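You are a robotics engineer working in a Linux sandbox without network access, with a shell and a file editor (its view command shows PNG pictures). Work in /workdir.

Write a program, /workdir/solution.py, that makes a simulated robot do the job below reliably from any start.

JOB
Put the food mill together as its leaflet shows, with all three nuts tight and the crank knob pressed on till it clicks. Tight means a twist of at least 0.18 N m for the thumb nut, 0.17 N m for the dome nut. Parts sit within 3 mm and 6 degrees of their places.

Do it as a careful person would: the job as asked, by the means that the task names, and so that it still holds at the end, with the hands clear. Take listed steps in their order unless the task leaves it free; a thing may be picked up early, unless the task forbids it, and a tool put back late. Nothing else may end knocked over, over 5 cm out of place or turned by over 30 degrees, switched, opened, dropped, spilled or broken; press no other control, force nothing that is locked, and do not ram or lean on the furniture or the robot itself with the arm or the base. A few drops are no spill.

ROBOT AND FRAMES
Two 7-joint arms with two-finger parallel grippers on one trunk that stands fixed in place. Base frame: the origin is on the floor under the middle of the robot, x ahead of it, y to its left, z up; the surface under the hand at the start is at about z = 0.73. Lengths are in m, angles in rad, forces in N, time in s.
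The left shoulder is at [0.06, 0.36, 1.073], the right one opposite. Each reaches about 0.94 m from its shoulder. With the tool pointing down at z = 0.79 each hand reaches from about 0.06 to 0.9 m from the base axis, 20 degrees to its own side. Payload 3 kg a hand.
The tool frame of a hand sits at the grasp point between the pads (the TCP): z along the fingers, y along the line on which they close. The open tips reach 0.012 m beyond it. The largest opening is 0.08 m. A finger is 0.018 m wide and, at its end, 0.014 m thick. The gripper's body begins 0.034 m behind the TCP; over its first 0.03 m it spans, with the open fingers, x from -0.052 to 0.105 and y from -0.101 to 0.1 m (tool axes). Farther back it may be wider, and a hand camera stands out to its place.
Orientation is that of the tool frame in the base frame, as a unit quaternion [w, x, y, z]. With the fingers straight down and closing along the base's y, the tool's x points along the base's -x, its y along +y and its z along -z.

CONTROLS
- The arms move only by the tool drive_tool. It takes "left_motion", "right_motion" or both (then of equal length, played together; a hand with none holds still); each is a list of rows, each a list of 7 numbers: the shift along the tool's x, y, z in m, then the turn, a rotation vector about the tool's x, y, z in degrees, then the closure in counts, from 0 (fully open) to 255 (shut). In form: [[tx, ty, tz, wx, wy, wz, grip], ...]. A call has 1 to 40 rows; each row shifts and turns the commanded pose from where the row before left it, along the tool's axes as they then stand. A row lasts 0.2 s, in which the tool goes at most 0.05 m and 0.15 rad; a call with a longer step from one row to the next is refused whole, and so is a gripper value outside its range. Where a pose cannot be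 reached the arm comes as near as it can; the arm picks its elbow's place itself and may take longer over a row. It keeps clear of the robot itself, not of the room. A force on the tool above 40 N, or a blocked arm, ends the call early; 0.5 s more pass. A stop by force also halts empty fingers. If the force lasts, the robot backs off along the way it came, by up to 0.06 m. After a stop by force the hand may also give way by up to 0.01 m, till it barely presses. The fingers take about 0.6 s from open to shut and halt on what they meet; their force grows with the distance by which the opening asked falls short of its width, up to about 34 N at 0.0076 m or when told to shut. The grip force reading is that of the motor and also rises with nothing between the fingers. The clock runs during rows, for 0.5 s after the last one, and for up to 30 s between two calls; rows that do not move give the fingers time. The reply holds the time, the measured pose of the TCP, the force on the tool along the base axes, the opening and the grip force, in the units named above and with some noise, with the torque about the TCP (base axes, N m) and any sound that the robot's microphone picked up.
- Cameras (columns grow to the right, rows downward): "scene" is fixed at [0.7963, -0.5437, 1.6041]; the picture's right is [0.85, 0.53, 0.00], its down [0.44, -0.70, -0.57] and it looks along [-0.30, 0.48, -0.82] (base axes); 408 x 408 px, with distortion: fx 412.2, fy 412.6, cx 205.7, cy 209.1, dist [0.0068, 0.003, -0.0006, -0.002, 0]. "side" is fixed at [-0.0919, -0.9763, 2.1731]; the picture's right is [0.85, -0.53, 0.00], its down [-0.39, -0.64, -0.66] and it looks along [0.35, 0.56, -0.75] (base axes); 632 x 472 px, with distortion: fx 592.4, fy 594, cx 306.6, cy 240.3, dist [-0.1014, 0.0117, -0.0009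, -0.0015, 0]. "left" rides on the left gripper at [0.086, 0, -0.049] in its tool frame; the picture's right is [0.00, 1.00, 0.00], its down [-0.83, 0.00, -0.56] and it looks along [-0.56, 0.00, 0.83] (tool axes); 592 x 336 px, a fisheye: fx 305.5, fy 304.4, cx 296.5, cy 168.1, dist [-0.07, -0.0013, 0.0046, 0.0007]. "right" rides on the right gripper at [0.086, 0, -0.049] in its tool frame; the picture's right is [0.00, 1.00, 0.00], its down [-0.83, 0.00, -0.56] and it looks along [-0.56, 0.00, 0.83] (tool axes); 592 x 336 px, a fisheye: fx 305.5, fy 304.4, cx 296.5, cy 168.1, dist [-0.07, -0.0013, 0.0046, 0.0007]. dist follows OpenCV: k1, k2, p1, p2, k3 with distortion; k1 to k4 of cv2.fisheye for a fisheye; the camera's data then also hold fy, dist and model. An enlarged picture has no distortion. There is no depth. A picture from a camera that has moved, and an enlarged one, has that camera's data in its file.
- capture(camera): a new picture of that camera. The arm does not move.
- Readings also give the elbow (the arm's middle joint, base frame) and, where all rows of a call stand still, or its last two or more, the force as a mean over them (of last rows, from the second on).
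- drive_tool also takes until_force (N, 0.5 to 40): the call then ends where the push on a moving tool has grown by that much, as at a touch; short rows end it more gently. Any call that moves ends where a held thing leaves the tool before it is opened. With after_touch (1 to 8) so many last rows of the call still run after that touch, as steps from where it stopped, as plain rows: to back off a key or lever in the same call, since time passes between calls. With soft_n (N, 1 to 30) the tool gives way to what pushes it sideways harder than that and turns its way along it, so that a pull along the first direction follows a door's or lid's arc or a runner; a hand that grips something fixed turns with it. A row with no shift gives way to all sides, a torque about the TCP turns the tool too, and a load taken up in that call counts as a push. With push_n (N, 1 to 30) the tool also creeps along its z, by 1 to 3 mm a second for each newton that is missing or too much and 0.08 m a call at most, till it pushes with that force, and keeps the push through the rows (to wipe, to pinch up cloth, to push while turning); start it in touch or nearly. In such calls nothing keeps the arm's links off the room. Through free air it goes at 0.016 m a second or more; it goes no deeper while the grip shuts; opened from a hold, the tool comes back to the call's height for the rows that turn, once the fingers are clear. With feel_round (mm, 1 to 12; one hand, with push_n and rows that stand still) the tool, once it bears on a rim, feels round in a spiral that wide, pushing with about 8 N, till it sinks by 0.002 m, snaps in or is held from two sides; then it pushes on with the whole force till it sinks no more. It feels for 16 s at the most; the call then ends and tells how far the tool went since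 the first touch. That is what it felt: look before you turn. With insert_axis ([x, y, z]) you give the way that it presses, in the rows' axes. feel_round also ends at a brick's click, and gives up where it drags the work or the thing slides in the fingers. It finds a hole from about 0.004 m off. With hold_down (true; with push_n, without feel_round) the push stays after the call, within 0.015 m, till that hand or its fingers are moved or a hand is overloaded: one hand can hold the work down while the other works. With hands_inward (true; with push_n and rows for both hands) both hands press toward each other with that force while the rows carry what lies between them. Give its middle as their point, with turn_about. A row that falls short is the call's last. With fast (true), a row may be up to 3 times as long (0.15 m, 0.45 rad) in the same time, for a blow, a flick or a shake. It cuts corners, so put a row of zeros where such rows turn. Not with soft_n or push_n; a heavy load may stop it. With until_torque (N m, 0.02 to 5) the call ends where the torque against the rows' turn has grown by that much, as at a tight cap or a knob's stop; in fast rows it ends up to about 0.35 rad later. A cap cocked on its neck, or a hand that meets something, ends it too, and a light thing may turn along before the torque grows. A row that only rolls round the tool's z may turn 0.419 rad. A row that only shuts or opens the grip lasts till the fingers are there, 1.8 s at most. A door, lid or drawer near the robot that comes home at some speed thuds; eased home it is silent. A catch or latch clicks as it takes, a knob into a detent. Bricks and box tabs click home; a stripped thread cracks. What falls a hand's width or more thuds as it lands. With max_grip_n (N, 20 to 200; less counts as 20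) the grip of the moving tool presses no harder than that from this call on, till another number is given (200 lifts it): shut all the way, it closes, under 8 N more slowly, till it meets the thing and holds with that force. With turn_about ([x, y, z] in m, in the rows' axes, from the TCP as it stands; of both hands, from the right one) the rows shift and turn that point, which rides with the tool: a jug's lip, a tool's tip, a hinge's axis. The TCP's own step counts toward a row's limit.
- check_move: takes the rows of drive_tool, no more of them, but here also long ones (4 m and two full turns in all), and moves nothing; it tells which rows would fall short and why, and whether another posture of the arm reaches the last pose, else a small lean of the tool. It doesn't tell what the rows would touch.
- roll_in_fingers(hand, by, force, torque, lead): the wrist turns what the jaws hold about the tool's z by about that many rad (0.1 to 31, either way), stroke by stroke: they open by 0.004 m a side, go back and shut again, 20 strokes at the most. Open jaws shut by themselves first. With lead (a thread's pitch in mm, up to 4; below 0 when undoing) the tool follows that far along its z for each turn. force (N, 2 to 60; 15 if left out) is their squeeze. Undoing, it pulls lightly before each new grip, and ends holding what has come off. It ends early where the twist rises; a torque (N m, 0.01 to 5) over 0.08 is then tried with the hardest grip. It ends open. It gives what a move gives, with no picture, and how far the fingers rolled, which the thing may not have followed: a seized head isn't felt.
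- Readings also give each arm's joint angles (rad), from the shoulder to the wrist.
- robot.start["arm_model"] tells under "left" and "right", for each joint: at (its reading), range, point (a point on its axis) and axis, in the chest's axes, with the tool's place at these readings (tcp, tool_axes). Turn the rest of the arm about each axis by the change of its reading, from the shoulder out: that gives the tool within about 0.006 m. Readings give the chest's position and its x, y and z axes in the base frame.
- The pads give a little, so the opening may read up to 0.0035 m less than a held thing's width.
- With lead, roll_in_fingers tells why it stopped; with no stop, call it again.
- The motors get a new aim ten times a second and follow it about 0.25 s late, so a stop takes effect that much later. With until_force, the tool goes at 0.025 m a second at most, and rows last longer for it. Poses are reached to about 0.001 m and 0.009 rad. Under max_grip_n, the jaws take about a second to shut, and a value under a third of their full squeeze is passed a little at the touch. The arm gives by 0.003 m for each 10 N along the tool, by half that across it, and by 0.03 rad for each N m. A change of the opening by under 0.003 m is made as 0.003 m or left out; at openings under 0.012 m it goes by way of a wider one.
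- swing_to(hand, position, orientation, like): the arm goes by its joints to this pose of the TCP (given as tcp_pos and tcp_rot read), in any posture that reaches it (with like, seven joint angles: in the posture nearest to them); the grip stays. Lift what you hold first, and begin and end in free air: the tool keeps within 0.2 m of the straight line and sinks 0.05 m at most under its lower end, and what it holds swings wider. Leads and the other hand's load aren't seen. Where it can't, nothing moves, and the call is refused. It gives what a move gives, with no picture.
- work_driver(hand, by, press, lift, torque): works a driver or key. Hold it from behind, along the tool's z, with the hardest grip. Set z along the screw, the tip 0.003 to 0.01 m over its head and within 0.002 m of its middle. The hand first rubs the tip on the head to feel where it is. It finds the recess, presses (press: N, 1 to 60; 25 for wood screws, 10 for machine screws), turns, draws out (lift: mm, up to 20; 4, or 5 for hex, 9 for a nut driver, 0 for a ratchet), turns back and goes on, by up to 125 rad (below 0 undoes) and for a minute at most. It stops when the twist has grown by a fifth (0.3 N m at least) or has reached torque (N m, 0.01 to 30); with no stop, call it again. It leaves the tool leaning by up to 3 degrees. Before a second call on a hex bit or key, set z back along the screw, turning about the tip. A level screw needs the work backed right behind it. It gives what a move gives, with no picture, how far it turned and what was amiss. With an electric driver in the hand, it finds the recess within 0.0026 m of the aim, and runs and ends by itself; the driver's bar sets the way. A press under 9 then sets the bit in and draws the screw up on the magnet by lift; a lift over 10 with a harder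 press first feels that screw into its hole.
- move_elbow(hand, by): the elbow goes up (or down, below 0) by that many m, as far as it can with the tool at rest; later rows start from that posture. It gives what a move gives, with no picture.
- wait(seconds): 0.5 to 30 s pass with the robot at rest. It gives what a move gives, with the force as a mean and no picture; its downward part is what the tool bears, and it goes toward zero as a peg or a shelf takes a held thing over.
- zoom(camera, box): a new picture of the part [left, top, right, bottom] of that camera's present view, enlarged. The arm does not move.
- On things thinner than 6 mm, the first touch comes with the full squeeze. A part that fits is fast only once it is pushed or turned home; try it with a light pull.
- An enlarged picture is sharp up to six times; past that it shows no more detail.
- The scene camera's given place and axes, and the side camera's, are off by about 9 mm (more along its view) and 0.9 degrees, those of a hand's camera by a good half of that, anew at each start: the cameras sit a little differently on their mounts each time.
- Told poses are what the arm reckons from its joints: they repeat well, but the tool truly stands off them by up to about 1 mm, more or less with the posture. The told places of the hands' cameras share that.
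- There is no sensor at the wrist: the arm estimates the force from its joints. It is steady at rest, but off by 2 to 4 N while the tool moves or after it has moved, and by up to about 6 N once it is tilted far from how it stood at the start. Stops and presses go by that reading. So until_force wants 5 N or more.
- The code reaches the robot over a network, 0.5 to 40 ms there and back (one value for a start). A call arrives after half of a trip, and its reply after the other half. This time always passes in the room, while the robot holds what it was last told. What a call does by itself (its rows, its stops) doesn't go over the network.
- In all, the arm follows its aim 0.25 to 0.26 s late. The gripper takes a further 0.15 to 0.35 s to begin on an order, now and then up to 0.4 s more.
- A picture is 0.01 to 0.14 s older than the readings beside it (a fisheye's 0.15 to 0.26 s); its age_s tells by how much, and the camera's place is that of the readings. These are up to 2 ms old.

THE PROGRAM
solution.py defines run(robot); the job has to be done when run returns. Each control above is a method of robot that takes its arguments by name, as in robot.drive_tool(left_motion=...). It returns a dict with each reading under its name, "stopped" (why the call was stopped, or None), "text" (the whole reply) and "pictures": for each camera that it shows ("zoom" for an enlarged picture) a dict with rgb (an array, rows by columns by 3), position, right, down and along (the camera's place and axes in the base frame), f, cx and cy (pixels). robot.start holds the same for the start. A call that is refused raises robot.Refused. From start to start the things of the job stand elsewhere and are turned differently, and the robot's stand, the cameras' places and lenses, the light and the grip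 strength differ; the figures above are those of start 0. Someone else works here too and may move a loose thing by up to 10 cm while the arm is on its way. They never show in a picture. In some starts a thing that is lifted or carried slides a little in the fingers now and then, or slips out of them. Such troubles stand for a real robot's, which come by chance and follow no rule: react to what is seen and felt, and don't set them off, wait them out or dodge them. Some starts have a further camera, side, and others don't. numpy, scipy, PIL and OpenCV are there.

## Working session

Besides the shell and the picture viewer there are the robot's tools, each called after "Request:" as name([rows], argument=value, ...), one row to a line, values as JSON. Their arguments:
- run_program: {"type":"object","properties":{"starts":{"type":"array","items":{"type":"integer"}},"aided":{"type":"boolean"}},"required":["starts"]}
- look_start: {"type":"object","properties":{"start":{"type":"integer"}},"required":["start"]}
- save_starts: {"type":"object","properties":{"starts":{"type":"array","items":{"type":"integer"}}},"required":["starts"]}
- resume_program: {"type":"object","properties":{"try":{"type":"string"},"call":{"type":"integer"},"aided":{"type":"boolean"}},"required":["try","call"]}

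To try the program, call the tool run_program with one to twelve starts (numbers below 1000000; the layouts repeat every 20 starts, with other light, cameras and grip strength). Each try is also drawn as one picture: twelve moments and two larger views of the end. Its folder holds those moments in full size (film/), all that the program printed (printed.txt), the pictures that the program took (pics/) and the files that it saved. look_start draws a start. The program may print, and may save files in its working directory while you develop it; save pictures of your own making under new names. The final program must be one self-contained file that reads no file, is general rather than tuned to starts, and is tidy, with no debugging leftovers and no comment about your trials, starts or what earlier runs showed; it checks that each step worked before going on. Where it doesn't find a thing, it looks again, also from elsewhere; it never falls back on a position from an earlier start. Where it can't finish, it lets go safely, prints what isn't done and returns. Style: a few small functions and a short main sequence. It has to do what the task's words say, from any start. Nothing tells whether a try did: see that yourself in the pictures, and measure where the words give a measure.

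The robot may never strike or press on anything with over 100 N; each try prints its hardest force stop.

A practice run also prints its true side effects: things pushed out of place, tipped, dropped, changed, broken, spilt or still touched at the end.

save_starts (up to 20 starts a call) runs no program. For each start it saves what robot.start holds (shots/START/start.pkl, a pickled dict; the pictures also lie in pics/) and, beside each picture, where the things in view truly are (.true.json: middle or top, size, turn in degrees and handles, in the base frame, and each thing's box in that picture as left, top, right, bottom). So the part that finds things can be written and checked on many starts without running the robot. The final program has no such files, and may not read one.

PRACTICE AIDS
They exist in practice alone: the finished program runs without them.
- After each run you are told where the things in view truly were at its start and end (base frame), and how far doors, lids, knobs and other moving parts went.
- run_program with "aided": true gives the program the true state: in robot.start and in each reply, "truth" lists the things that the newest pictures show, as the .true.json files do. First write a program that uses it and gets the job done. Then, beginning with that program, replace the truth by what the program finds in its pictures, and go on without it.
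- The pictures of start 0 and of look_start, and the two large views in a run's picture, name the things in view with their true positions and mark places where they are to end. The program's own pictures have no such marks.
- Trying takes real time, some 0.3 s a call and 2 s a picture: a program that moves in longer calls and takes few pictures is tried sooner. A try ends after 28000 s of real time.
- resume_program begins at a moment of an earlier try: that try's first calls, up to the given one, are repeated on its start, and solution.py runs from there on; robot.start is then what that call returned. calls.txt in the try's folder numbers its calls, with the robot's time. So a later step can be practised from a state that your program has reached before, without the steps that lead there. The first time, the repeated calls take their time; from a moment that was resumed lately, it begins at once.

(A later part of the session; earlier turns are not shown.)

```bash
cd /workdir && cat src/c_vision.py src/d_hand.py
```

```text
# ---------------------------------------------------------------- pictures

def sample(image, pixels):
    """The image's values at an array of (column, row) pairs; zero outside."""
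    flat = pixels.reshape(-1, 2).astype(np.float32)
    padded = np.resize(flat, (len(flat) // 512 + 1, 512, 2))
    values = cv2.remap(image, padded, None, cv2.INTER_LINEAR)
    return values.reshape(-1, *image.shape[2:])[:len(flat)].reshape(pixels.shape[:-1] + image.shape[2:])


def edge_field(rgb):
    """For each pixel the edge through it: its doubled angle, with a length from 0 to 1."""
    image = cv2.GaussianBlur(np.sqrt(rgb.astype(np.float32) + 10), (0, 0), 1.0)
    gx, gy = (cv2.Sobel(image, -1, dx, 1 - dx, scale=1 / 8) for dx in (1, 0))
    strength = np.sqrt((gx ** 2 + gy ** 2).sum(2)) + 1e-6
    floor = 0.06 + 2 * np.percentile(strength, 30)
    field = np.dstack([(gx ** 2 - gy ** 2).sum(2), (2 * gx * gy).sum(2)])
    return field / (strength * np.hypot(strength, floor + cv2.GaussianBlur(strength, (0, 0), 2.5)))[..., None]


def tint_masks(rgb):
    """Where the picture has each colour, with the bench top taken as white."""
    balanced = cv2.GaussianBlur(rgb.astype(np.float32), (0, 0), 1) / np.percentile(rgb, 88, axis=(0, 1)) + 0.02
    r, g, b = balanced.transpose(2, 0, 1)
    grey, red, yellow = b > 0.78 * r, g < 0.68 * r, b < 0.63 * g
    return {'grey': grey, 'white': grey & (g > 0.5), 'black': grey & (g < 0.5), 'red': red & ~yellow,
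            'gold': yellow & ~red, 'wood': ~(grey | red | yellow)}


class View:
    """An enlarged picture, the pose of its camera, and what hides things in it."""

    def __init__(self, picture, camera, screens=()):
        self.rgb, self.camera, self.eye, self.screens = picture['rgb'], camera, camera[:3, 3], list(screens)
        self.focal, self.middle = picture['f'], np.array([picture['cx'], picture['cy']])
        self.fields, self.tints = {0: edge_field(self.rgb)}, tint_masks(self.rgb)

    def tint(self, name):
        return self.tints[name].astype(np.float32)

    def pixels(self, points):
        local = (points - self.eye) @ self.camera[:3, :3]
        return local[..., :2] / np.maximum(local[..., 2:], 1) * self.focal + self.middle

    def scale(self, point):
        """Pixels for each mm at that point."""
        return self.focal / max(30, (point - self.eye) @ self.camera[:3, 2])

    @cached_property
    def clear(self):
        """The pixels that the hand and its load leave free."""
        mask = np.pad(np.ones(np.subtract(self.rgb.shape[:2], 2), np.float32), 1)
        faces = np.concatenate(self.screens)
        for face in self.pixels(faces[((faces - self.eye) @ self.camera[:3, 2] > 5).all(1)]):
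            cv2.fillConvexPoly(mask, face.astype(np.int32), 0)
        return cv2.erode(mask, np.ones((9, 9)))

    def field(self, blur):
        """The edge field, widened to about so many pixels."""
        level = max(0, round(2 * np.log2(blur / 1.3)))
        if level not in self.fields:
            width = 2 ** (level / 2)
            wide = cv2.GaussianBlur(self.fields[0], (0, 0), 1.3 * np.sqrt(width ** 2 - 1)) * width
            self.fields[level] = wide / (1 + (wide ** 2).sum(2, keepdims=True) ** 2) ** 0.25
        return self.fields[level]

    def edges(self, shape, pose, screens=()):
        """The shape's edge points in the picture: places, normals in space, doubled angles, weights."""
        points, tangents, lengths = shape.edges(pose, self.eye, [*self.screens, *screens])
        pixels = self.pixels(points)
        inside = ((pixels > 4) & (pixels < np.array(self.rgb.shape[1::-1]) - 5)).all(1)
        across = np.cross(tangents, unit(points - self.eye))
        x, y = unit((across @ self.camera[:3, :3])[:, :2]).T
        found = points, unit(across), np.c_[x * x - y * y, 2 * x * y], lengths * norm(across, axis=1)
        return [values[inside] for values in found]


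# ---------------------------------------------------------------- fitting

LEVEL = (0, 0, 0.02, 9, 9, 0)


def nearest_edges(view, points, normals, angles, reach):
    """How far each point is from a picture edge that runs its way, and how clear that edge is."""
    scale = view.scale(points.mean(0))
    reach = max(reach, 2.5 / scale)
    steps = np.linspace(-reach, reach, 21)
    pixels = view.pixels(points[:, None] + normals[:, None] * steps[:, None])
    profile = np.einsum('ijk,ik->ij', sample(view.field(reach * scale / 6), pixels), angles)
    before, here, after = profile[:, :-2], profile[:, 1:-1], profile[:, 2:]
    peaks = ((here > before) & (here >= after)) * here.clip(0) * np.exp(-(steps[1:-1] / reach) ** 2)
    best = np.arange(len(points)), peaks.argmax(1)
    bias = (before - after)[best] / np.minimum(2 * (before - 2 * here + after)[best], -1e-9)
    offsets = steps[1 + best[1]] + bias.clip(-0.5, 0.5) * reach / 10
    return offsets / reach, reach, (peaks[best] > 0) * ((here[best] - 0.1) / 0.4).clip(0, 1)


def refine(shape, pose, views, reach=3.0, finest=0.3, stiff=(0,) * 6, screens=()):
    """Pulls the shape onto the pictures' edges. Gives its pose and the share of its edges that are there.

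    stiff holds the shifts along and the turns about the shape's own axes to their first values.
    Each picture may slip sideways a little, as the pose of its camera is not exact.
    """
    slack = [(50 / norm(view.eye - pose[:3, 3])) ** 2 if len(views) > 1 else 1e3 for view in views]
    springs = np.diag([*stiff, *np.repeat(slack, 3)])
    strayed = np.zeros(len(springs))
    for reach in [*np.geomspace(reach, finest, 7), finest, finest]:
        rows, matched, total = [], 0, 1e-9
        for view, slip, own in zip(views, strayed[6:].reshape(-1, 3), np.eye(len(views))):
            points, normals, angles, weights = view.edges(shape, shift(*slip) @ pose, screens)
            if len(points):
                offsets, span, clear = nearest_edges(view, points, normals, angles, reach)
                local, arms = normals @ pose[:3, :3], moved(inv(pose), points - slip) / shape.radius
                rows.append(np.c_[local, np.cross(arms, local), np.kron(own, normals),
                                  offsets * span, np.full(len(points), span), clear * weights])
                matched, total = matched + (clear * (abs(offsets) < 0.6)) @ weights, total + weights.sum()
        if matched == 0:
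            return pose, 0.0
        rows, step = np.concatenate(rows), 0 * strayed
        slopes, (gaps, spans, trust) = rows[:, :-3], rows[:, -3:].T
        for _ in range(4):
            weights = trust / total / (1 + (3 * (gaps - slopes @ step) / spans) ** 2) * spans.min() / spans
            step = np.linalg.solve(slopes.T * weights @ slopes + springs + 1e-5 * np.eye(len(step)),
                                   slopes.T * weights @ gaps - springs @ strayed)
        strayed += step
        pose = pose @ shift(*step[:3]) @ turn(*np.degrees(step[3:6] / shape.radius))
    return pose, matched / total


def search(shape, poses, views, offsets, blur, screens=()):
    """Slides each pose over the offsets. Gives the scores and the poses where they fit best, the best first."""
    found = []
    for pose in poses:
        scores, total = np.zeros(len(offsets)), 1e-9
        for view in views:
            points, _, angles, weights = view.edges(shape, pose, screens)
            some = slice(None, None, len(points) // 80 + 1)
            field = view.field(blur * view.scale(pose[:3, 3]))
            values = sample(field, view.pixels(points[some] + offsets[:, None]))
            scores += values.reshape(len(offsets), -1) @ (angles * weights[:, None])[some].ravel()
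            total += weights[some].sum()
        found.append((scores.max() / total, shift(*offsets[scores.argmax()]) @ pose))
    return sorted(found, key=lambda pair: -pair[0])


def cube(half, step):
    steps = np.arange(-half, half + 0.01, step)
    return grid(steps, steps, steps)


def best_fit(shape, poses, views, offsets, tries=6, **options):
    """The best pose among those near the given ones, and the share of its edges that are there."""
    def rank(pose, score):
        return moved(pose, shape.points)[:, 2].min() > TABLE - 6, score

    found = search(shape, poses, views, offsets, 1.1, options.get('screens', ()))
    starts = sorted(found, key=lambda pair: rank(pair[1], pair[0]))[-tries:]
    return max((refine(shape, pose, views, 2.5, 0.5, **options) for _, pose in starts), key=lambda fit: rank(*fit))


# ---------------------------------------------------------------- the hands

CAMERA = shift(86, 0, -49) @ turn(y=-34.25) @ turn(z=90)
TRAVEL = 955.0
FINGER_EDGES = [((8.84, 9.43, -4.49), (8.74, 9.47, 9.20)), ((8.73, 8.05, -4.73), (-8.42, 7.99, -4.85)),
                ((-8.91, 8.71, -4.42), (-8.48, 0.59, -4.41)), ((7.62, 9.66, 11.88), (6.57, 0.66, 12.50)),
                ((9.15, 8.12, -5.21), (10.36, 17.74, -21.62)), ((-9.06, 8.20, -5.13), (-9.92, 15.02, -17.06)),
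                ((8.88, 15.96, -5.21), (10.20, 23.90, -19.11)), ((8.78, 14.29, -4.64), (9.09, 14.00, 9.09)),
                ((-8.64, -0.01, -4.75), (-8.69, -0.06, 1.67))]


def hand_blocks(opening):
    """Boxes round the fingers, the body, the camera and the wrist, in the tool frame."""
    gap = opening / 2
    finger = [(-9, 9, gap, gap + 14.5, -5, 12), (-10.5, 10.5, gap + 8, gap + 21, -13, -5),
              (-10.5, 10.5, gap + 12, gap + 27, -34, -13)]
    mirrored = [(x0, x1, -y1, -y0, z0, z1) for x0, x1, y0, y1, z0, z1 in finger]
    return np.array(finger + mirrored + [(-21, 21, -101, 101, -105, -34), (-52, -21, -16, 16, -80, -44),
                                         (72, 106, -14, 14, -80, -43), (21, 80, -6, 6, -100, -62),
                                         (-48, 48, -48, 48, -220, -105)])


def tool_pose(place, yaw, pitch=0.0):
    """Fingers down. At yaw 0 the camera is on the robot's side; a positive pitch raises it."""
    return shift(*place) @ turn(z=yaw) @ turn(y=pitch) @ DOWN


def viewpoint(point, yaw, pitch, distance):
    """The tool's pose that puts the point in the middle of the camera's picture."""
    tool = tool_pose((0, 0, 0), yaw, pitch)
    return placed(tool, point - moved(tool @ CAMERA, (0, 0, distance)))


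def gaps(tool, opening, points, approach=0):
    """How far each point is from each box of the hand, as it comes along its fingers to that pose; below 0 inside."""
    blocks, local = hand_blocks(opening)[:, None], moved(inv(tool), points)
    local = local[(local[:, 2] < 25) & (abs(local[:, :2]) < 120).all(1)]
    beyond = np.maximum(blocks[..., 0::2] - (0, 0, approach) - local, local - blocks[..., 1::2])
    return norm(beyond.clip(0), axis=2) + beyond.max(2).clip(max=0)


class Hand:
    """One arm with its gripper and its camera."""

    def __init__(self, robot, side):
        self.robot, self.side, self.grip, self.mount = robot, side, 0, CAMERA
        self.sign = 1 if side == 'left' else -1
        self.shoulder = np.array([60, 360 * self.sign, 1073])
        self.home = tool_pose((330, 500 * self.sign, 1100), 0)
        self.load, self.clicked = None, False
        self.read(robot.start)

    def read(self, reply):
        w, *xyz = reply[self.side + '_tcp_rot']
        self.pose = shift(*np.multiply(reply[self.side + '_tcp_pos'], 1000))
        self.pose[:3, :3] = Rotation.from_quat([*xyz, w]).as_matrix()
        self.opening, self.stopped = reply[self.side + '_opening'] * 1000, reply.get('stopped')
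        self.clicked |= any(sound in str(reply.get('heard')) for sound in ('snap', 'click'))
        return reply

    def yaw_and_lean(self, pose):
        """A tool's orientation as a yaw within the wrist's range, followed by a lean."""
        lean, least = rotvec(tipping(-UP, pose[:3, 2])), -180 - 65 * self.sign
        return (rotvec(turn(*-lean) @ pose @ DOWN)[2] - least) % 360 + least, lean

    def rows(self, poses, stride, sweep):
        """The rows of drive_tool that lead through the poses."""
        path = [self.pose]
        for start, goal in zip([self.pose, *poses], poses):
            (yaw0, lean0), (yaw1, lean1) = self.yaw_and_lean(start), self.yaw_and_lean(goal)
            way = goal[:3, 3] - start[:3, 3]
            if abs(yaw1 - yaw0) > 350:
                yaw1 -= 360 * np.sign(yaw1 - yaw0)
            count = int(max(norm(way) / stride, (abs(yaw1 - yaw0) + norm(lean1 - lean0)) / sweep)) + 1
            for part in np.arange(1, count + 1) / count:
                path.append(shift(*start[:3, 3] + part * way) @ turn(*lean0 + part * (lean1 - lean0))
                            @ turn(z=yaw0 + part * (yaw1 - yaw0)) @ DOWN)
        steps = [inv(a) @ b for a, b in zip(path, path[1:])]
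        return [[*(step[:3, 3] / 1000).tolist(), *rotvec(step).tolist(), self.grip] for step in steps]

    def still(self, count):
        return [[0, 0, 0, 0, 0, 0, self.grip]] * count

    def drive(self, rows, **guards):
        for first in range(0, len(rows), 40):
            self.read(self.robot.drive_tool(**{self.side + '_motion': rows[first:first + 40]}, **guards))
            if self.stopped:
                note('stopped', self.side, self.pose, self.stopped[:90])
                if self.load and 'left the tool' in self.stopped:
                    raise Trouble(f'the {self.load.part.name} has slipped out of the fingers')
                return

    def move(self, *poses, stride=35.0, **guards):
        self.drive(self.rows(poses, stride, 8) + self.still(3), **guards)

    def feel(self, goal):
        """Moves slowly, and stops at a touch."""
        self.move(goal, stride=2, until_force=7)

    def push(self, way, force, **options):
        self.drive(self.still(4), push_n=force, insert_axis=(way @ self.pose[:3, :3]).tolist(), **options)

    def open(self, width):
        self.grip = int(np.clip(255 * (1 - width / 80), 0, 255))
        self.drive(self.still(1))

    def roll(self, by, torque):
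        """Screws a nut down by that many rad. Tells how far the fingers went."""
        reply = self.read(self.robot.roll_in_fingers(hand=self.side, by=by, force=15, torque=torque, lead=1))
        self.grip = int(255 * (1 - self.opening / 80))
        return reply['fingers rolled']

    def route(self, *goals, height=TRAVEL):
        """The way through the goals: each time up, across at the height or above, and down."""
        poses = []
        for start, goal in zip([self.pose, *goals], goals):
            poses += [shift(z=max(0, height - pose[2, 3])) @ pose for pose in (start, goal)] + [goal]
        return poses

    def arrives(self, goal):
        """Travels to the goal over the top of things, and tells whether the arm got there."""
        hang = max(0, moved(self.load.held, self.load.part.shape.points)[:, 2].max() - 40) if self.load else 0
        self.move(*self.route(goal, height=TRAVEL + hang))
        if not self.stopped and apart(self.pose, goal) > 5:
            self.move(goal)
        if apart(self.pose, goal) > 5: note('travel', self.side, self.pose, goal, self.reply['text'][:400].replace('\n', ' '))
        return not self.stopped and apart(self.pose, goal) < 5

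    def travel(self, goal):
        if not self.arrives(goal):
            raise Trouble(f'the {self.side} hand did not get where it was sent')

    def park(self):
        if apart(self.pose, self.home) > 20:
            self.travel(self.home)

    def stretch(self, pose):
        """How far the wrist is from the shoulder with the tool at that pose."""
        x, y, z = (self.shoulder - pose[:3, 3]) @ pose[:3, :3]
        return np.hypot(np.hypot(x, y) - 88, z + 210)

    def bearing(self, pose):
        x, y, _ = pose[:3, 3] - self.shoulder
        return np.degrees(np.arctan2(y, x))

    def reaches(self, *goals):
        if max(map(self.stretch, goals)) > 712:
            return False
        rows = self.rows(self.route(*goals), 400, 90)
        return 'would fall short' not in self.robot.check_move(**{self.side + '_motion': rows})['text']

    def awkward(self, tool):
        """A cost for poses near the ends of the arm's reach and of its wrist's range."""
        yaw = (self.bearing(tool) - self.yaw_and_lean(tool)[0]) * self.sign
        return abs(yaw - 10) / 40 + max(0, abs(yaw - 45) - 125) / 4 + max(0, self.stretch(tool) - 685) ** 2 / 50

    def crowding(self, tool, opening, obstacles):
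        """A cost for all that the hand and the wrist come too near to, at that pose and on the way in."""
        margins = np.array([3] * 6 + [10] * 5)[:, None]
        cost = ((1 - gaps(tool, opening, obstacles, 50) / margins).clip(0) ** 2).max(0).sum()
        backward = moved(tipping(-UP, tool[:3, 2]) @ turn(z=self.bearing(tool)), (-88, 0, 0))
        wrist = moved(tool, (0, 0, -210)) + backward
        corners = moved(tool, np.concatenate([grid(*box.reshape(3, 2)) for box in hand_blocks(opening)[6:]]))
        low = min(corners[:, 2].min(), wrist[2] - 65)
        return cost + (1 - norm(obstacles - wrist, axis=1) / 80).clip(0).sum() + 10 * max(0, TABLE + 5 - low)

    def zoom(self, column, row, half):
        half = int(np.clip(half, 45, 168))
        left = int(np.clip(column - half, 0, 592 - 2 * half))
        top = int(np.clip(row - half, 0, 336 - 2 * half))
        reply = self.robot.zoom(camera=self.side, box=[left, top, left + 2 * half, top + 2 * half])
        picture = reply['pictures']['zoom']
        left, _, right = np.linalg.svd(np.transpose([picture['right'], picture['down'], picture['along']]))
        self.pose[:3, :3] = left @ right @ CAMERA[:3, :3].T
        return picture

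    def look(self, point, radius):
        """An enlarged picture of what lies within the radius of the point."""
        local = moved(inv(self.pose @ self.mount), point)
        off = np.arctan2(norm(local[:2]), local[2])
        column, row = (296, 168) + 305 * off * (1 - 0.07 * off ** 2) * unit(local[:2])
        picture = self.zoom(column, row, 320 * np.arctan(radius / norm(local)))
        fingers = [block(*box + np.tile((-0.6, 0.6), 3)) for box in hand_blocks(self.opening)[:7]]
        screens = [moved(self.pose, np.concatenate(fingers))]
        if self.load and norm(point - self.pose[:3, 3]) > 40:
            screens.append(moved(self.pose @ self.load.held, self.load.part.shape.faces))
        return View(picture, self.pose @ self.mount, screens)

    def calibrate(self):
        """Finds how the camera sits on its mount, from the edges of the open fingers."""
        finger = np.array(FINGER_EDGES) + (0, self.opening / 2, 0)
        fingers = Shape(wires=[*finger, *finger * (1, -1, 1)], spacing=0.7)
        views = [View(self.zoom(296 + side * 145, 281, 55), CAMERA) for side in (-1, 1)]
        steps = np.arange(-14, 14.1, 1.5)
        guesses = [search(fingers, [np.eye(4)], views, grid(steps, steps, steps), blur)[0][1] for blur in (0.5, 0.8, 1.2)]
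        pose, share = max((refine(fingers, guess, views, 1.5, 0.15, (1e-7,) * 6) for guess in guesses),
                          key=lambda fit: fit[1])
        self.mount = inv(pose) @ CAMERA
        return share
```

```bash
cd /workdir && cat src/e_survey.py src/f_bench.py
```

```text
# ---------------------------------------------------------------- the survey of the bench

CORNER, CELL, CELLS = np.array([200, -480]), 2.0, (380, 520)
HEIGHTS = np.r_[728:790:3, 791:1005:5]


def from_plan(view, z):
    """The homography from the bench's plan at height z to the picture."""
    lens = np.array([[view.focal, 0, view.middle[0]], [0, view.focal, view.middle[1]], [0, 0, 1]])
    return lens @ view.camera[:3, :3].T @ np.c_[(0, CELL, 0), (CELL, 0, 0), (*CORNER, z) - view.eye]


def agreement(views):
    """For each height and each cell of the plan, how well the pictures agree on a pattern there."""
    layers = []
    for view in views:
        grey = cv2.GaussianBlur(np.log(view.rgb.mean(2, dtype=np.float32) + 15), (0, 0), 1.2)
        detail = grey - cv2.GaussianBlur(grey, (0, 0), 3.5)
        detail /= np.sqrt(cv2.GaussianBlur(detail ** 2, (0, 0), 3) + 0.015 ** 2)
        layers.append(np.dstack([detail, detail ** 2, np.ones_like(detail)]) * view.clear[..., None])
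    scores = []
    for z in HEIGHTS:
        total, squares, count = cv2.split(sum(
            cv2.warpPerspective(layer, from_plan(view, z), CELLS[::-1], flags=cv2.INTER_LINEAR | cv2.WARP_INVERSE_MAP)
            for view, layer in zip(views, layers)))
        scores.append(cv2.GaussianBlur((total ** 2 - squares) / np.maximum(count * (count - 1), 12), (0, 0), 1.5))
    return np.array(scores)


def point_cloud(views):
    """Patches where the pictures agree best along their rays, and do not show bare wood behind."""
    scores = agreement(views)
    kept = scores > 0.25
    k, i, j = np.nonzero(kept)
    points = np.c_[CORNER + CELL * np.c_[i, j], HEIGHTS[k]]
    shown, best, wood = 0, 0, 0
    for view in views:
        rivals = reduce(np.maximum, (cv2.warpPerspective(score, from_plan(view, z), view.rgb.shape[1::-1])
                                     for score, z in zip(scores, HEIGHTS)))
        layers = np.dstack([view.clear, rivals, cv2.erode(view.tint('wood'), np.ones((7, 7)))])
        clear, rival, bare = sample(layers, view.pixels(points)).T
        shown, best, wood = shown + clear, best + clear * (scores[kept] > 0.9 * rival), wood + clear * bare
    kept[k, i, j] = (shown > 3.5) & (best >= 0.75 * shown) & (wood < 0.5)
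    patches = ndimage.label(kept, np.ones((3, 3, 3)))[0][k, i, j]
    return points[(patches > 0) & (np.bincount(patches)[patches] > 12 + (points[:, 2] - 780).clip(0))]


def surfaces(views):
    """Points on the bare white top, on the bare boards that lie on it, and all over those boards and their ribs."""
    plan = grid(np.arange(200, 840, 4), np.arange(-440, 560, 4), (0,)).reshape(160, -1, 3)
    wood, white = (ndimage.binary_opening(votes(views, [view.tint(tint) for view in views], plan + z * UP).T > 0.75)
                   for tint, z in (('wood', BOARD), ('white', TABLE)))
    patches = ndimage.label(white)[0]
    white &= np.bincount(patches.ravel())[patches] > 300
    top, boards, fits = np.zeros(wood.shape, np.uint8), np.zeros(wood.shape, np.uint8), []
    cv2.fillConvexPoly(top, cv2.convexHull(cv2.findNonZero(np.uint8(white))), 1)
    for outline in cv2.findContours(np.uint8(wood) & top, cv2.RETR_EXTERNAL, 1)[0]:
        (column, row), size, yaw = cv2.minAreaRect(outline)
        if min(size) > 15:
            cv2.fillConvexPoly(boards, np.int32(cv2.boxPoints(((column, row), np.add(size, 1), yaw)).round()), 1)
        if min(size) > 60:
            poses = [shift(*plan[round(row), round(column)] + BOARD * UP) @ turn(z=way - yaw) for way in range(0, 360, 90)]
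            steps = np.arange(-30, 31, 1.5)
            fits.append(best_fit(PARTS_BOARD, poses, views, grid(steps, steps, (0,)), 2, stiff=LEVEL))
    ribs = np.concatenate([np.zeros((0, 3)), *[moved(pose, PARTS_BOARD.points) for pose, share in fits if share > 0.45]])
    note('board', *[x for fit in fits for x in fit])
    return plan[white] + TABLE * UP, plan[wood & (boards > 0)] + BOARD * UP, np.r_[plan[boards > 0] + BOARD * UP, ribs]


def votes(views, masks, points):
    """For each point the share of the pictures showing it in which it falls on the mask."""
    found, shown = sum(sample(np.dstack([mask * view.clear, view.clear]), view.pixels(points))
                       for view, mask in zip(views, masks)).T
    return found / np.maximum(shown, 3.5)


def rests_like(part, pose):
    """The poses that the part may have if it lies about there, either way round."""
    tolerance = 23 if part is paddle_rotor else 180 if part.round or part is hopper else 13
    return [placed(rest, pose[:3, 3]) for rest in part.rests
            if angle(abs(unit(rest[:2, 0]) @ unit(pose[:2, 0])), 1) <= tolerance]


def likely_places(part, views, things, step):
    """The places on the bench where the pictures have the part's colour and some edges."""
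    lows = [moved(rest, part.shape.points)[:, 2].min() for rest in part.rests]
    heights = np.arange(min(part.floors) - max(lows), max(part.floors) - min(lows) + 5, 9)
    places = grid(np.arange(210, 830, step), np.arange(-440, 500, step), heights)
    if part is hopper:
        return places
    if not part.small:
        places = places[cKDTree(things).query(places)[0] < (45 if part is paddle_rotor else 16)]
    masks = [(cv2.blur(view.tint(part.tint), (19, 19)) > 0.3)
             & (cv2.blur(norm(view.field(1), axis=2), (23, 23)) > 0.06) for view in views]
    return places[votes(views, masks, places) > 0.6]


def facing(views, place):
    """The pictures that show the place best."""
    around = place + grid((-50, 0, 50), (-50, 0, 50), (0,))
    return sorted(views, key=lambda view: norm(view.eye - place) / 100 - sample(view.clear, view.pixels(around)).sum())[:5]


def tinted(part, pose, views, offsets=np.zeros(3)):
    """How well the pictures have the part's colour at that pose, or with each of the offsets."""
    masks = [view.tint(part.tint) for view in views]
    core = moved(pose, 0.8 * part.shape.points[::len(part.shape.points) // 40])
    return np.minimum(1, 0.3 + votes(views, masks, core + offsets[..., None, :]).mean(0))


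def plausible(part, pose, views):
    """How well the part at that pose agrees with the pictures' colours and with lying on the bench."""
    low = moved(pose, part.shape.points)[:, 2].min()
    return 1 if part is hopper else tinted(part, pose, views) * np.interp(low, (716, 724, 752, 766), (0.5, 1, 1, 0.5))


def sightings(part, views, things, emptied):
    """The poses at which the survey may show the part, the likeliest first."""
    step = 3.5 + part.shape.radius / 25
    places = likely_places(part, views, things, step)
    tiles, rough = places[:, :2] // 110, []
    for tile in np.unique(tiles, axis=0):
        some = places[(tiles == tile).all(1)]
        middle = some.mean(0)
        rough += search(part.shape, [placed(sketch, middle) for sketch in part.sketches], facing(views, middle),
                        some - middle, 0.5 * step)
    if part.small:
        rough = [search(part.shape, [placed(sketch, pose[:3, 3]) for sketch in part.sketches],
                        facing(views, pose[:3, 3]), cube(4.5, 1.5), 0.8)[0] for pose in distinct(rough, emptied)[:40]]
    elif part is not hopper:
        fits = [refine(part.shape, pose, facing(views, pose[:3, 3]), step, 0.8) for pose in distinct(rough, emptied)[:20]]
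        rough = [(share * plausible(part, pose, views), pose) for pose, share in fits]
    found = []
    for pose in distinct(rough, emptied)[:8 if part.shape.radius < 50 else 3]:
        pose, share = best_fit(part.shape, [pose, *rests_like(part, pose)], facing(views, pose[:3, 3]),
                               cube(1.5 * step, step / 2), 3)
        found.append((share * plausible(part, pose, views), pose))
    note('sightings', part.name, [(round(float(s), 2), *p[:3, 3].round().astype(int).tolist()) for s, p in sorted(found, key=lambda f: -f[0])[:4]])
    return distinct(found, emptied)


def distinct(scored, taken, spacing=17):
    """The best of the scored poses at each place that is not taken."""
    poses = []
    for _, pose in sorted(scored, key=lambda pair: -pair[0]):
        if all(norm(pose[:2, 3] - other[:2, 3]) > spacing for other in [*poses, *taken]):
            poses.append(pose)
    return poses


def columns(points):
    """The points, thinned out, and the space under them."""
    points = np.concatenate([points[points[:, 2] - drop > BOARD * (drop > 0)] - (0, 0, drop) for drop in range(0, 260, 14)])
    return points[np.unique(points // (4, 4, 4), axis=0, return_index=True)[1]]


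# ---------------------------------------------------------------- what the robot knows

class Bench:
    """The two hands, the latest survey, and the mill with the parts that are on it."""

    def __init__(self, robot):
        self.hands = self.right, self.left = Hand(robot, 'right'), Hand(robot, 'left')
        self.mill, self.fitted, self.misses = None, {hopper: np.eye(4)}, []
        self.turns = itertools.cycle((0, 10, 20))  # so that a second look is not the same as the first

    def use(self, hand):
        """Gets the other hand out of the way."""
        (self.left if hand is self.right else self.right).park()
        return hand

    def survey(self):
        """Looks at the whole bench from all round, for the boards and for all that stands up."""
        self.views, self.emptied, self.sighted = [], [], {}
        for hand in sorted(self.hands, key=lambda hand: hand.side):
            middle = np.array([550, 65 + 165 * self.use(hand).sign, TABLE])
            if not hand.load:
                hand.open(80)
            for yaw in (215, 145, 75, 5, -65):
                hand.move(*hand.route(viewpoint(middle, -hand.sign * yaw, 10, 520)))
                self.views.append(hand.look(middle, 1000))
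        self.bare_top, self.bare_boards, self.boards = surfaces(self.views)
        cloud = point_cloud(self.views)
        by_board = cKDTree(self.boards[:, :2]).query(cloud[:, :2])[0] < 6
        self.things = cloud[cloud[:, 2] > np.where(by_board, BOARD, TABLE) + 7.5]
        dump('ring', self.views)
        if paddle_rotor not in self.fitted:  # its thin, mirroring shaft does not show in the cloud
            self.things = np.concatenate([self.things, moved(self.sightings(paddle_rotor)[0], ROTOR.points)])

    def sightings(self, part):
        if part not in self.sighted:
            self.sighted[part] = sightings(part, self.views, self.things, self.emptied)
        return self.sighted[part]

    def forget(self, part, pose):
        """Notes that the part no longer lies there."""
        self.things = self.without(part, pose)
        self.emptied.append(pose)

    def without(self, part, pose):
        return self.things[cKDTree(moved(pose, part.shape.points)).query(self.things)[0] > 12]

    def obstacles(self, place, part=None, pose=None):
        """Points on all things near the place, except on the part at that pose."""
        points = self.without(part, pose) if part else self.things
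        if self.mill is not None:
            local = moved(inv(self.mill), points)
            points = np.concatenate([points[norm(local[:, :2], axis=1) > 118], self.mill_points(part)])
        points = np.concatenate([columns(points[norm(points[:, :2] - place[:2], axis=1) < 330]), self.boards])
        return points[norm(points[:, :2] - place[:2], axis=1) < 330]

    def mill_points(self, but=None):
        return np.concatenate([moved(self.mill @ pose, part.shape.points)
                               for part, pose in self.fitted.items() if part is not but])

    def screens(self, *but):
        return [moved(self.mill @ pose, part.shape.faces) for part, pose in self.fitted.items() if part not in but]

    def refine_mill(self, views):
        shape = BARRED_HOPPER if cross_bar in self.fitted else HOPPER
        return refine(shape, self.mill, views, 3, 0.5, LEVEL, self.screens(hopper, cross_bar))

    def seat(self, part):
        """Where the part belongs, as its host now stands."""
        return self.mill @ self.fitted[part.host] @ inv(part.host.seat) @ part.seat


# ---------------------------------------------------------------- looking closely

def in_the_way(obstacles, eye, place, radius):
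    """How many points of other things stand between the eye and a thing of that radius at the place."""
    along = (obstacles - place) @ unit(eye - place)
    aside = norm(np.cross(obstacles - place, unit(eye - place)), axis=1)
    return ((along > radius) & (aside < 25 * (1 - along / norm(eye - place)) + 5)).sum()


def two_views(bench, hand, pose, radius, *details):
    """Pictures of the place from two sides, each followed by those of the details (place and radius)."""
    place, obstacles = pose[:3, 3], bench.obstacles(pose[:3, 3])
    options = []
    for yaw, further in grid(hand.bearing(pose) + next(bench.turns) + np.arange(-150, 181, 30), (0, 90)):
        tool = viewpoint(place, yaw, 5, (330 if radius > 45 else 210) + further)
        blocked = min(15, in_the_way(obstacles, (tool @ CAMERA)[:3, 3], place, radius))
        options.append((hand.awkward(tool) + hand.crowding(shift(z=-20) @ tool, 80, obstacles) + further / 15 + blocked, tool))
    views, sides = [], []
    for cost, tool in sorted(options, key=lambda option: option[0]):
        if cost < 45 and all(65 < angle(tool[:3, 1], side) for side in sides) and bench.use(hand).reaches(tool):
            hand.travel(tool)
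            views += [hand.look(*detail) for detail in [(place, radius), *details]]
            sides.append(tool[:3, 1])
            if len(sides) == 2:
                return views
    raise Trouble('the camera cannot get a good view')


def fit_near(part, guess, views, screens):
    """The best pose of the part near the guess, in any way that it may lie, and the share of its edges that are there."""
    poses, offsets = [guess, *rests_like(part, guess)], cube(15, 3)
    colour = tinted(part, guess, views * 2, offsets)
    rough = search(part.shape, poses[::3], views, offsets[colour > colour.max() - 0.2], 2, screens)
    tries = len(poses) if part.shape.radius < 50 else 12
    fits = [best_fit(part.shape, [placed(pose, start[:3, 3]) for pose in poses], views, cube(4.5, 1.5), tries, screens=screens)
            for start in distinct(rough, [], 5)[:3]]
    return max(fits, key=lambda fit: fit[1])


def inspect(bench, part, guess):
    """Measures how a loose part lies near the guess. Gives its pose, the share of its edges seen, and the pictures."""
    hand = bench.right if bench.right.stretch(placed(DOWN, guess[:3, 3])) < 700 else bench.left
    views = two_views(bench, hand, guess, part.shape.radius + 20)
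    pose, share = fit_near(part, guess, views, bench.screens(part) if apart(guess, bench.mill) < 220 else ())
    if part.round:
        x, y, z = pose[:3, 2]
        pose = placed(turn(z=np.degrees(np.arctan2(y, x))) @ turn(y=angle(UP, (x, y, z))), pose[:3, 3])
    note('inspect', part.name, pose, share, views, part.shape, 'tilt', angle(UP, pose[:3, 2]), guess)
    return pose, share, views


def locate(bench, part, last_seen):
    """Finds a loose part: where it was last seen, else where the survey shows it, else by a new survey."""
    def guesses():
        if last_seen is not None:
            yield last_seen
        else:
            yield from bench.sightings(part)[:2]
        bench.survey()
        yield from bench.sightings(part)[:5]

    for guess in guesses():
        with suppress(Trouble):
            pose, share, views = inspect(bench, part, guess)
            if share > 0.6 and tinted(part, pose, views * 2) > 0.5:
                return pose, views
    raise Trouble(f'the {part.name} is nowhere to be seen')


def look_at_mill(bench, part):
    """Measures the hopper anew. Gives the pictures, which also show the part's seat closely."""
    for attempt in range(3):
        if attempt:
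            bench.survey()
        if attempt or bench.mill is None:
            bench.mill = bench.sightings(hopper)[0]
        detail = bench.seat(part)[:3, 3], np.clip(part.shape.radius + 12, 45, 75)
        views = two_views(bench, bench.right, bench.mill @ shift(-10, 0, 120), 140, detail)
        level = placed(tipping(bench.mill[:3, 2], UP) @ bench.mill, (*bench.mill[:2, 3], TABLE))
        steps = np.arange(-18, 19, 2)
        bench.mill = search(HOPPER, [level @ turn(z=yaw) for yaw in range(-12, 13, 2)], views[::2],
                            grid(steps, steps, (0,)), 1.5)[0][1]
        bench.mill, share = bench.refine_mill(views[::2])
        note('mill', bench.mill, share, views[::2], HOPPER)
        if share > 0.45:
            return views
    raise Trouble('the hopper is nowhere to be seen')


def look_at_seat(bench, part):
    """Measures the hopper, and the part's host if that is free to turn."""
    views = look_at_mill(bench, part)
    if not part.host.round and part.host is not hopper:
        if (pose := measure(bench, part.host, views)) is None:
            raise Trouble(f'the {part.host.name} is not on its seat')
        bench.fitted[part.host] = inv(bench.mill) @ pose


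def measure(bench, part, views):
    """The pose of a part on the mill, or None if it isn't there."""
    seat = bench.seat(part)
    yaws = [0] if part.round else np.arange(-180, 180, 4 * part.fold) / part.fold
    poses = [seat @ inv(part.seat) @ turn(z=yaw) @ part.seat for yaw in yaws]
    offsets = grid(np.arange(-3, 4, 1.5), np.arange(-3, 4, 1.5), np.arange(-4.5, part.proud + 7, 1.5))
    pose, share = best_fit(part.shape, poses, views, offsets, 3, screens=bench.screens(part))
    if part.round:
        pose = placed(tipping(seat[:3, 2], pose[:3, 2]) @ seat, pose[:3, 3])
    if part is sieve_disc:  # the mirroring wall blurs its height, but lying level it can only be on the ledge
        pose = placed(seat if angle(UP, pose[:3, 2]) < 5 else pose, (*pose[:2, 3], seat[2, 3]))
    note('measure', part.name, pose, share, views, part.shape, off_seat(bench, part, pose), inv(seat) @ pose)
    return pose if share > 0.45 and angle(seat[:3, 2], pose[:3, 2]) < 12 else None


def off_seat(bench, part, pose):
    """How far the part at that pose is from its seat where it meets its host, in the seat's axes."""
    joint = np.array([-part.seat[0, 3] * (part is crank_arm), 0, 0])
    return moved(inv(bench.seat(part)) @ pose, joint) - joint


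def in_hand(bench, hand):
    """Measures anew how the load lies in the fingers."""
    part, held = hand.load.part, hand.load.held
    view = hand.look(moved(hand.pose, (10, 0, 18)), min(part.shape.radius + 12, 70))
    hand.drive(hand.still(1))
    if abs(hand.opening - hand.load.width) > 4.5:
        raise Trouble(f'the {part.name} has slipped out of the fingers')
    poses = [hand.pose @ shift(z=7.5) @ turn(y=pitch) @ shift(z=-7.5) @ held for pitch in range(-24, 25, 6)]
    offsets = grid(np.arange(-8, 8.1), [-1, 0, 1], np.arange(-4, 12.1)) @ hand.pose[:3, :3].T
    pose, share = best_fit(part.shape, poses, [view], offsets, 3, screens=bench.screens())
    if part.round:
        pose = placed(tipping((hand.pose @ held)[:3, 2], pose[:3, 2]) @ hand.pose @ held, pose[:3, 3])
    note('in hand', part.name, pose, share, [view], part.shape, inv(hand.pose) @ pose @ inv(held), hand.opening)
    if share < 0.45:
        raise Trouble(f'the {part.name} cannot be made out in the fingers')
    hand.load.held = inv(hand.pose) @ pose
```

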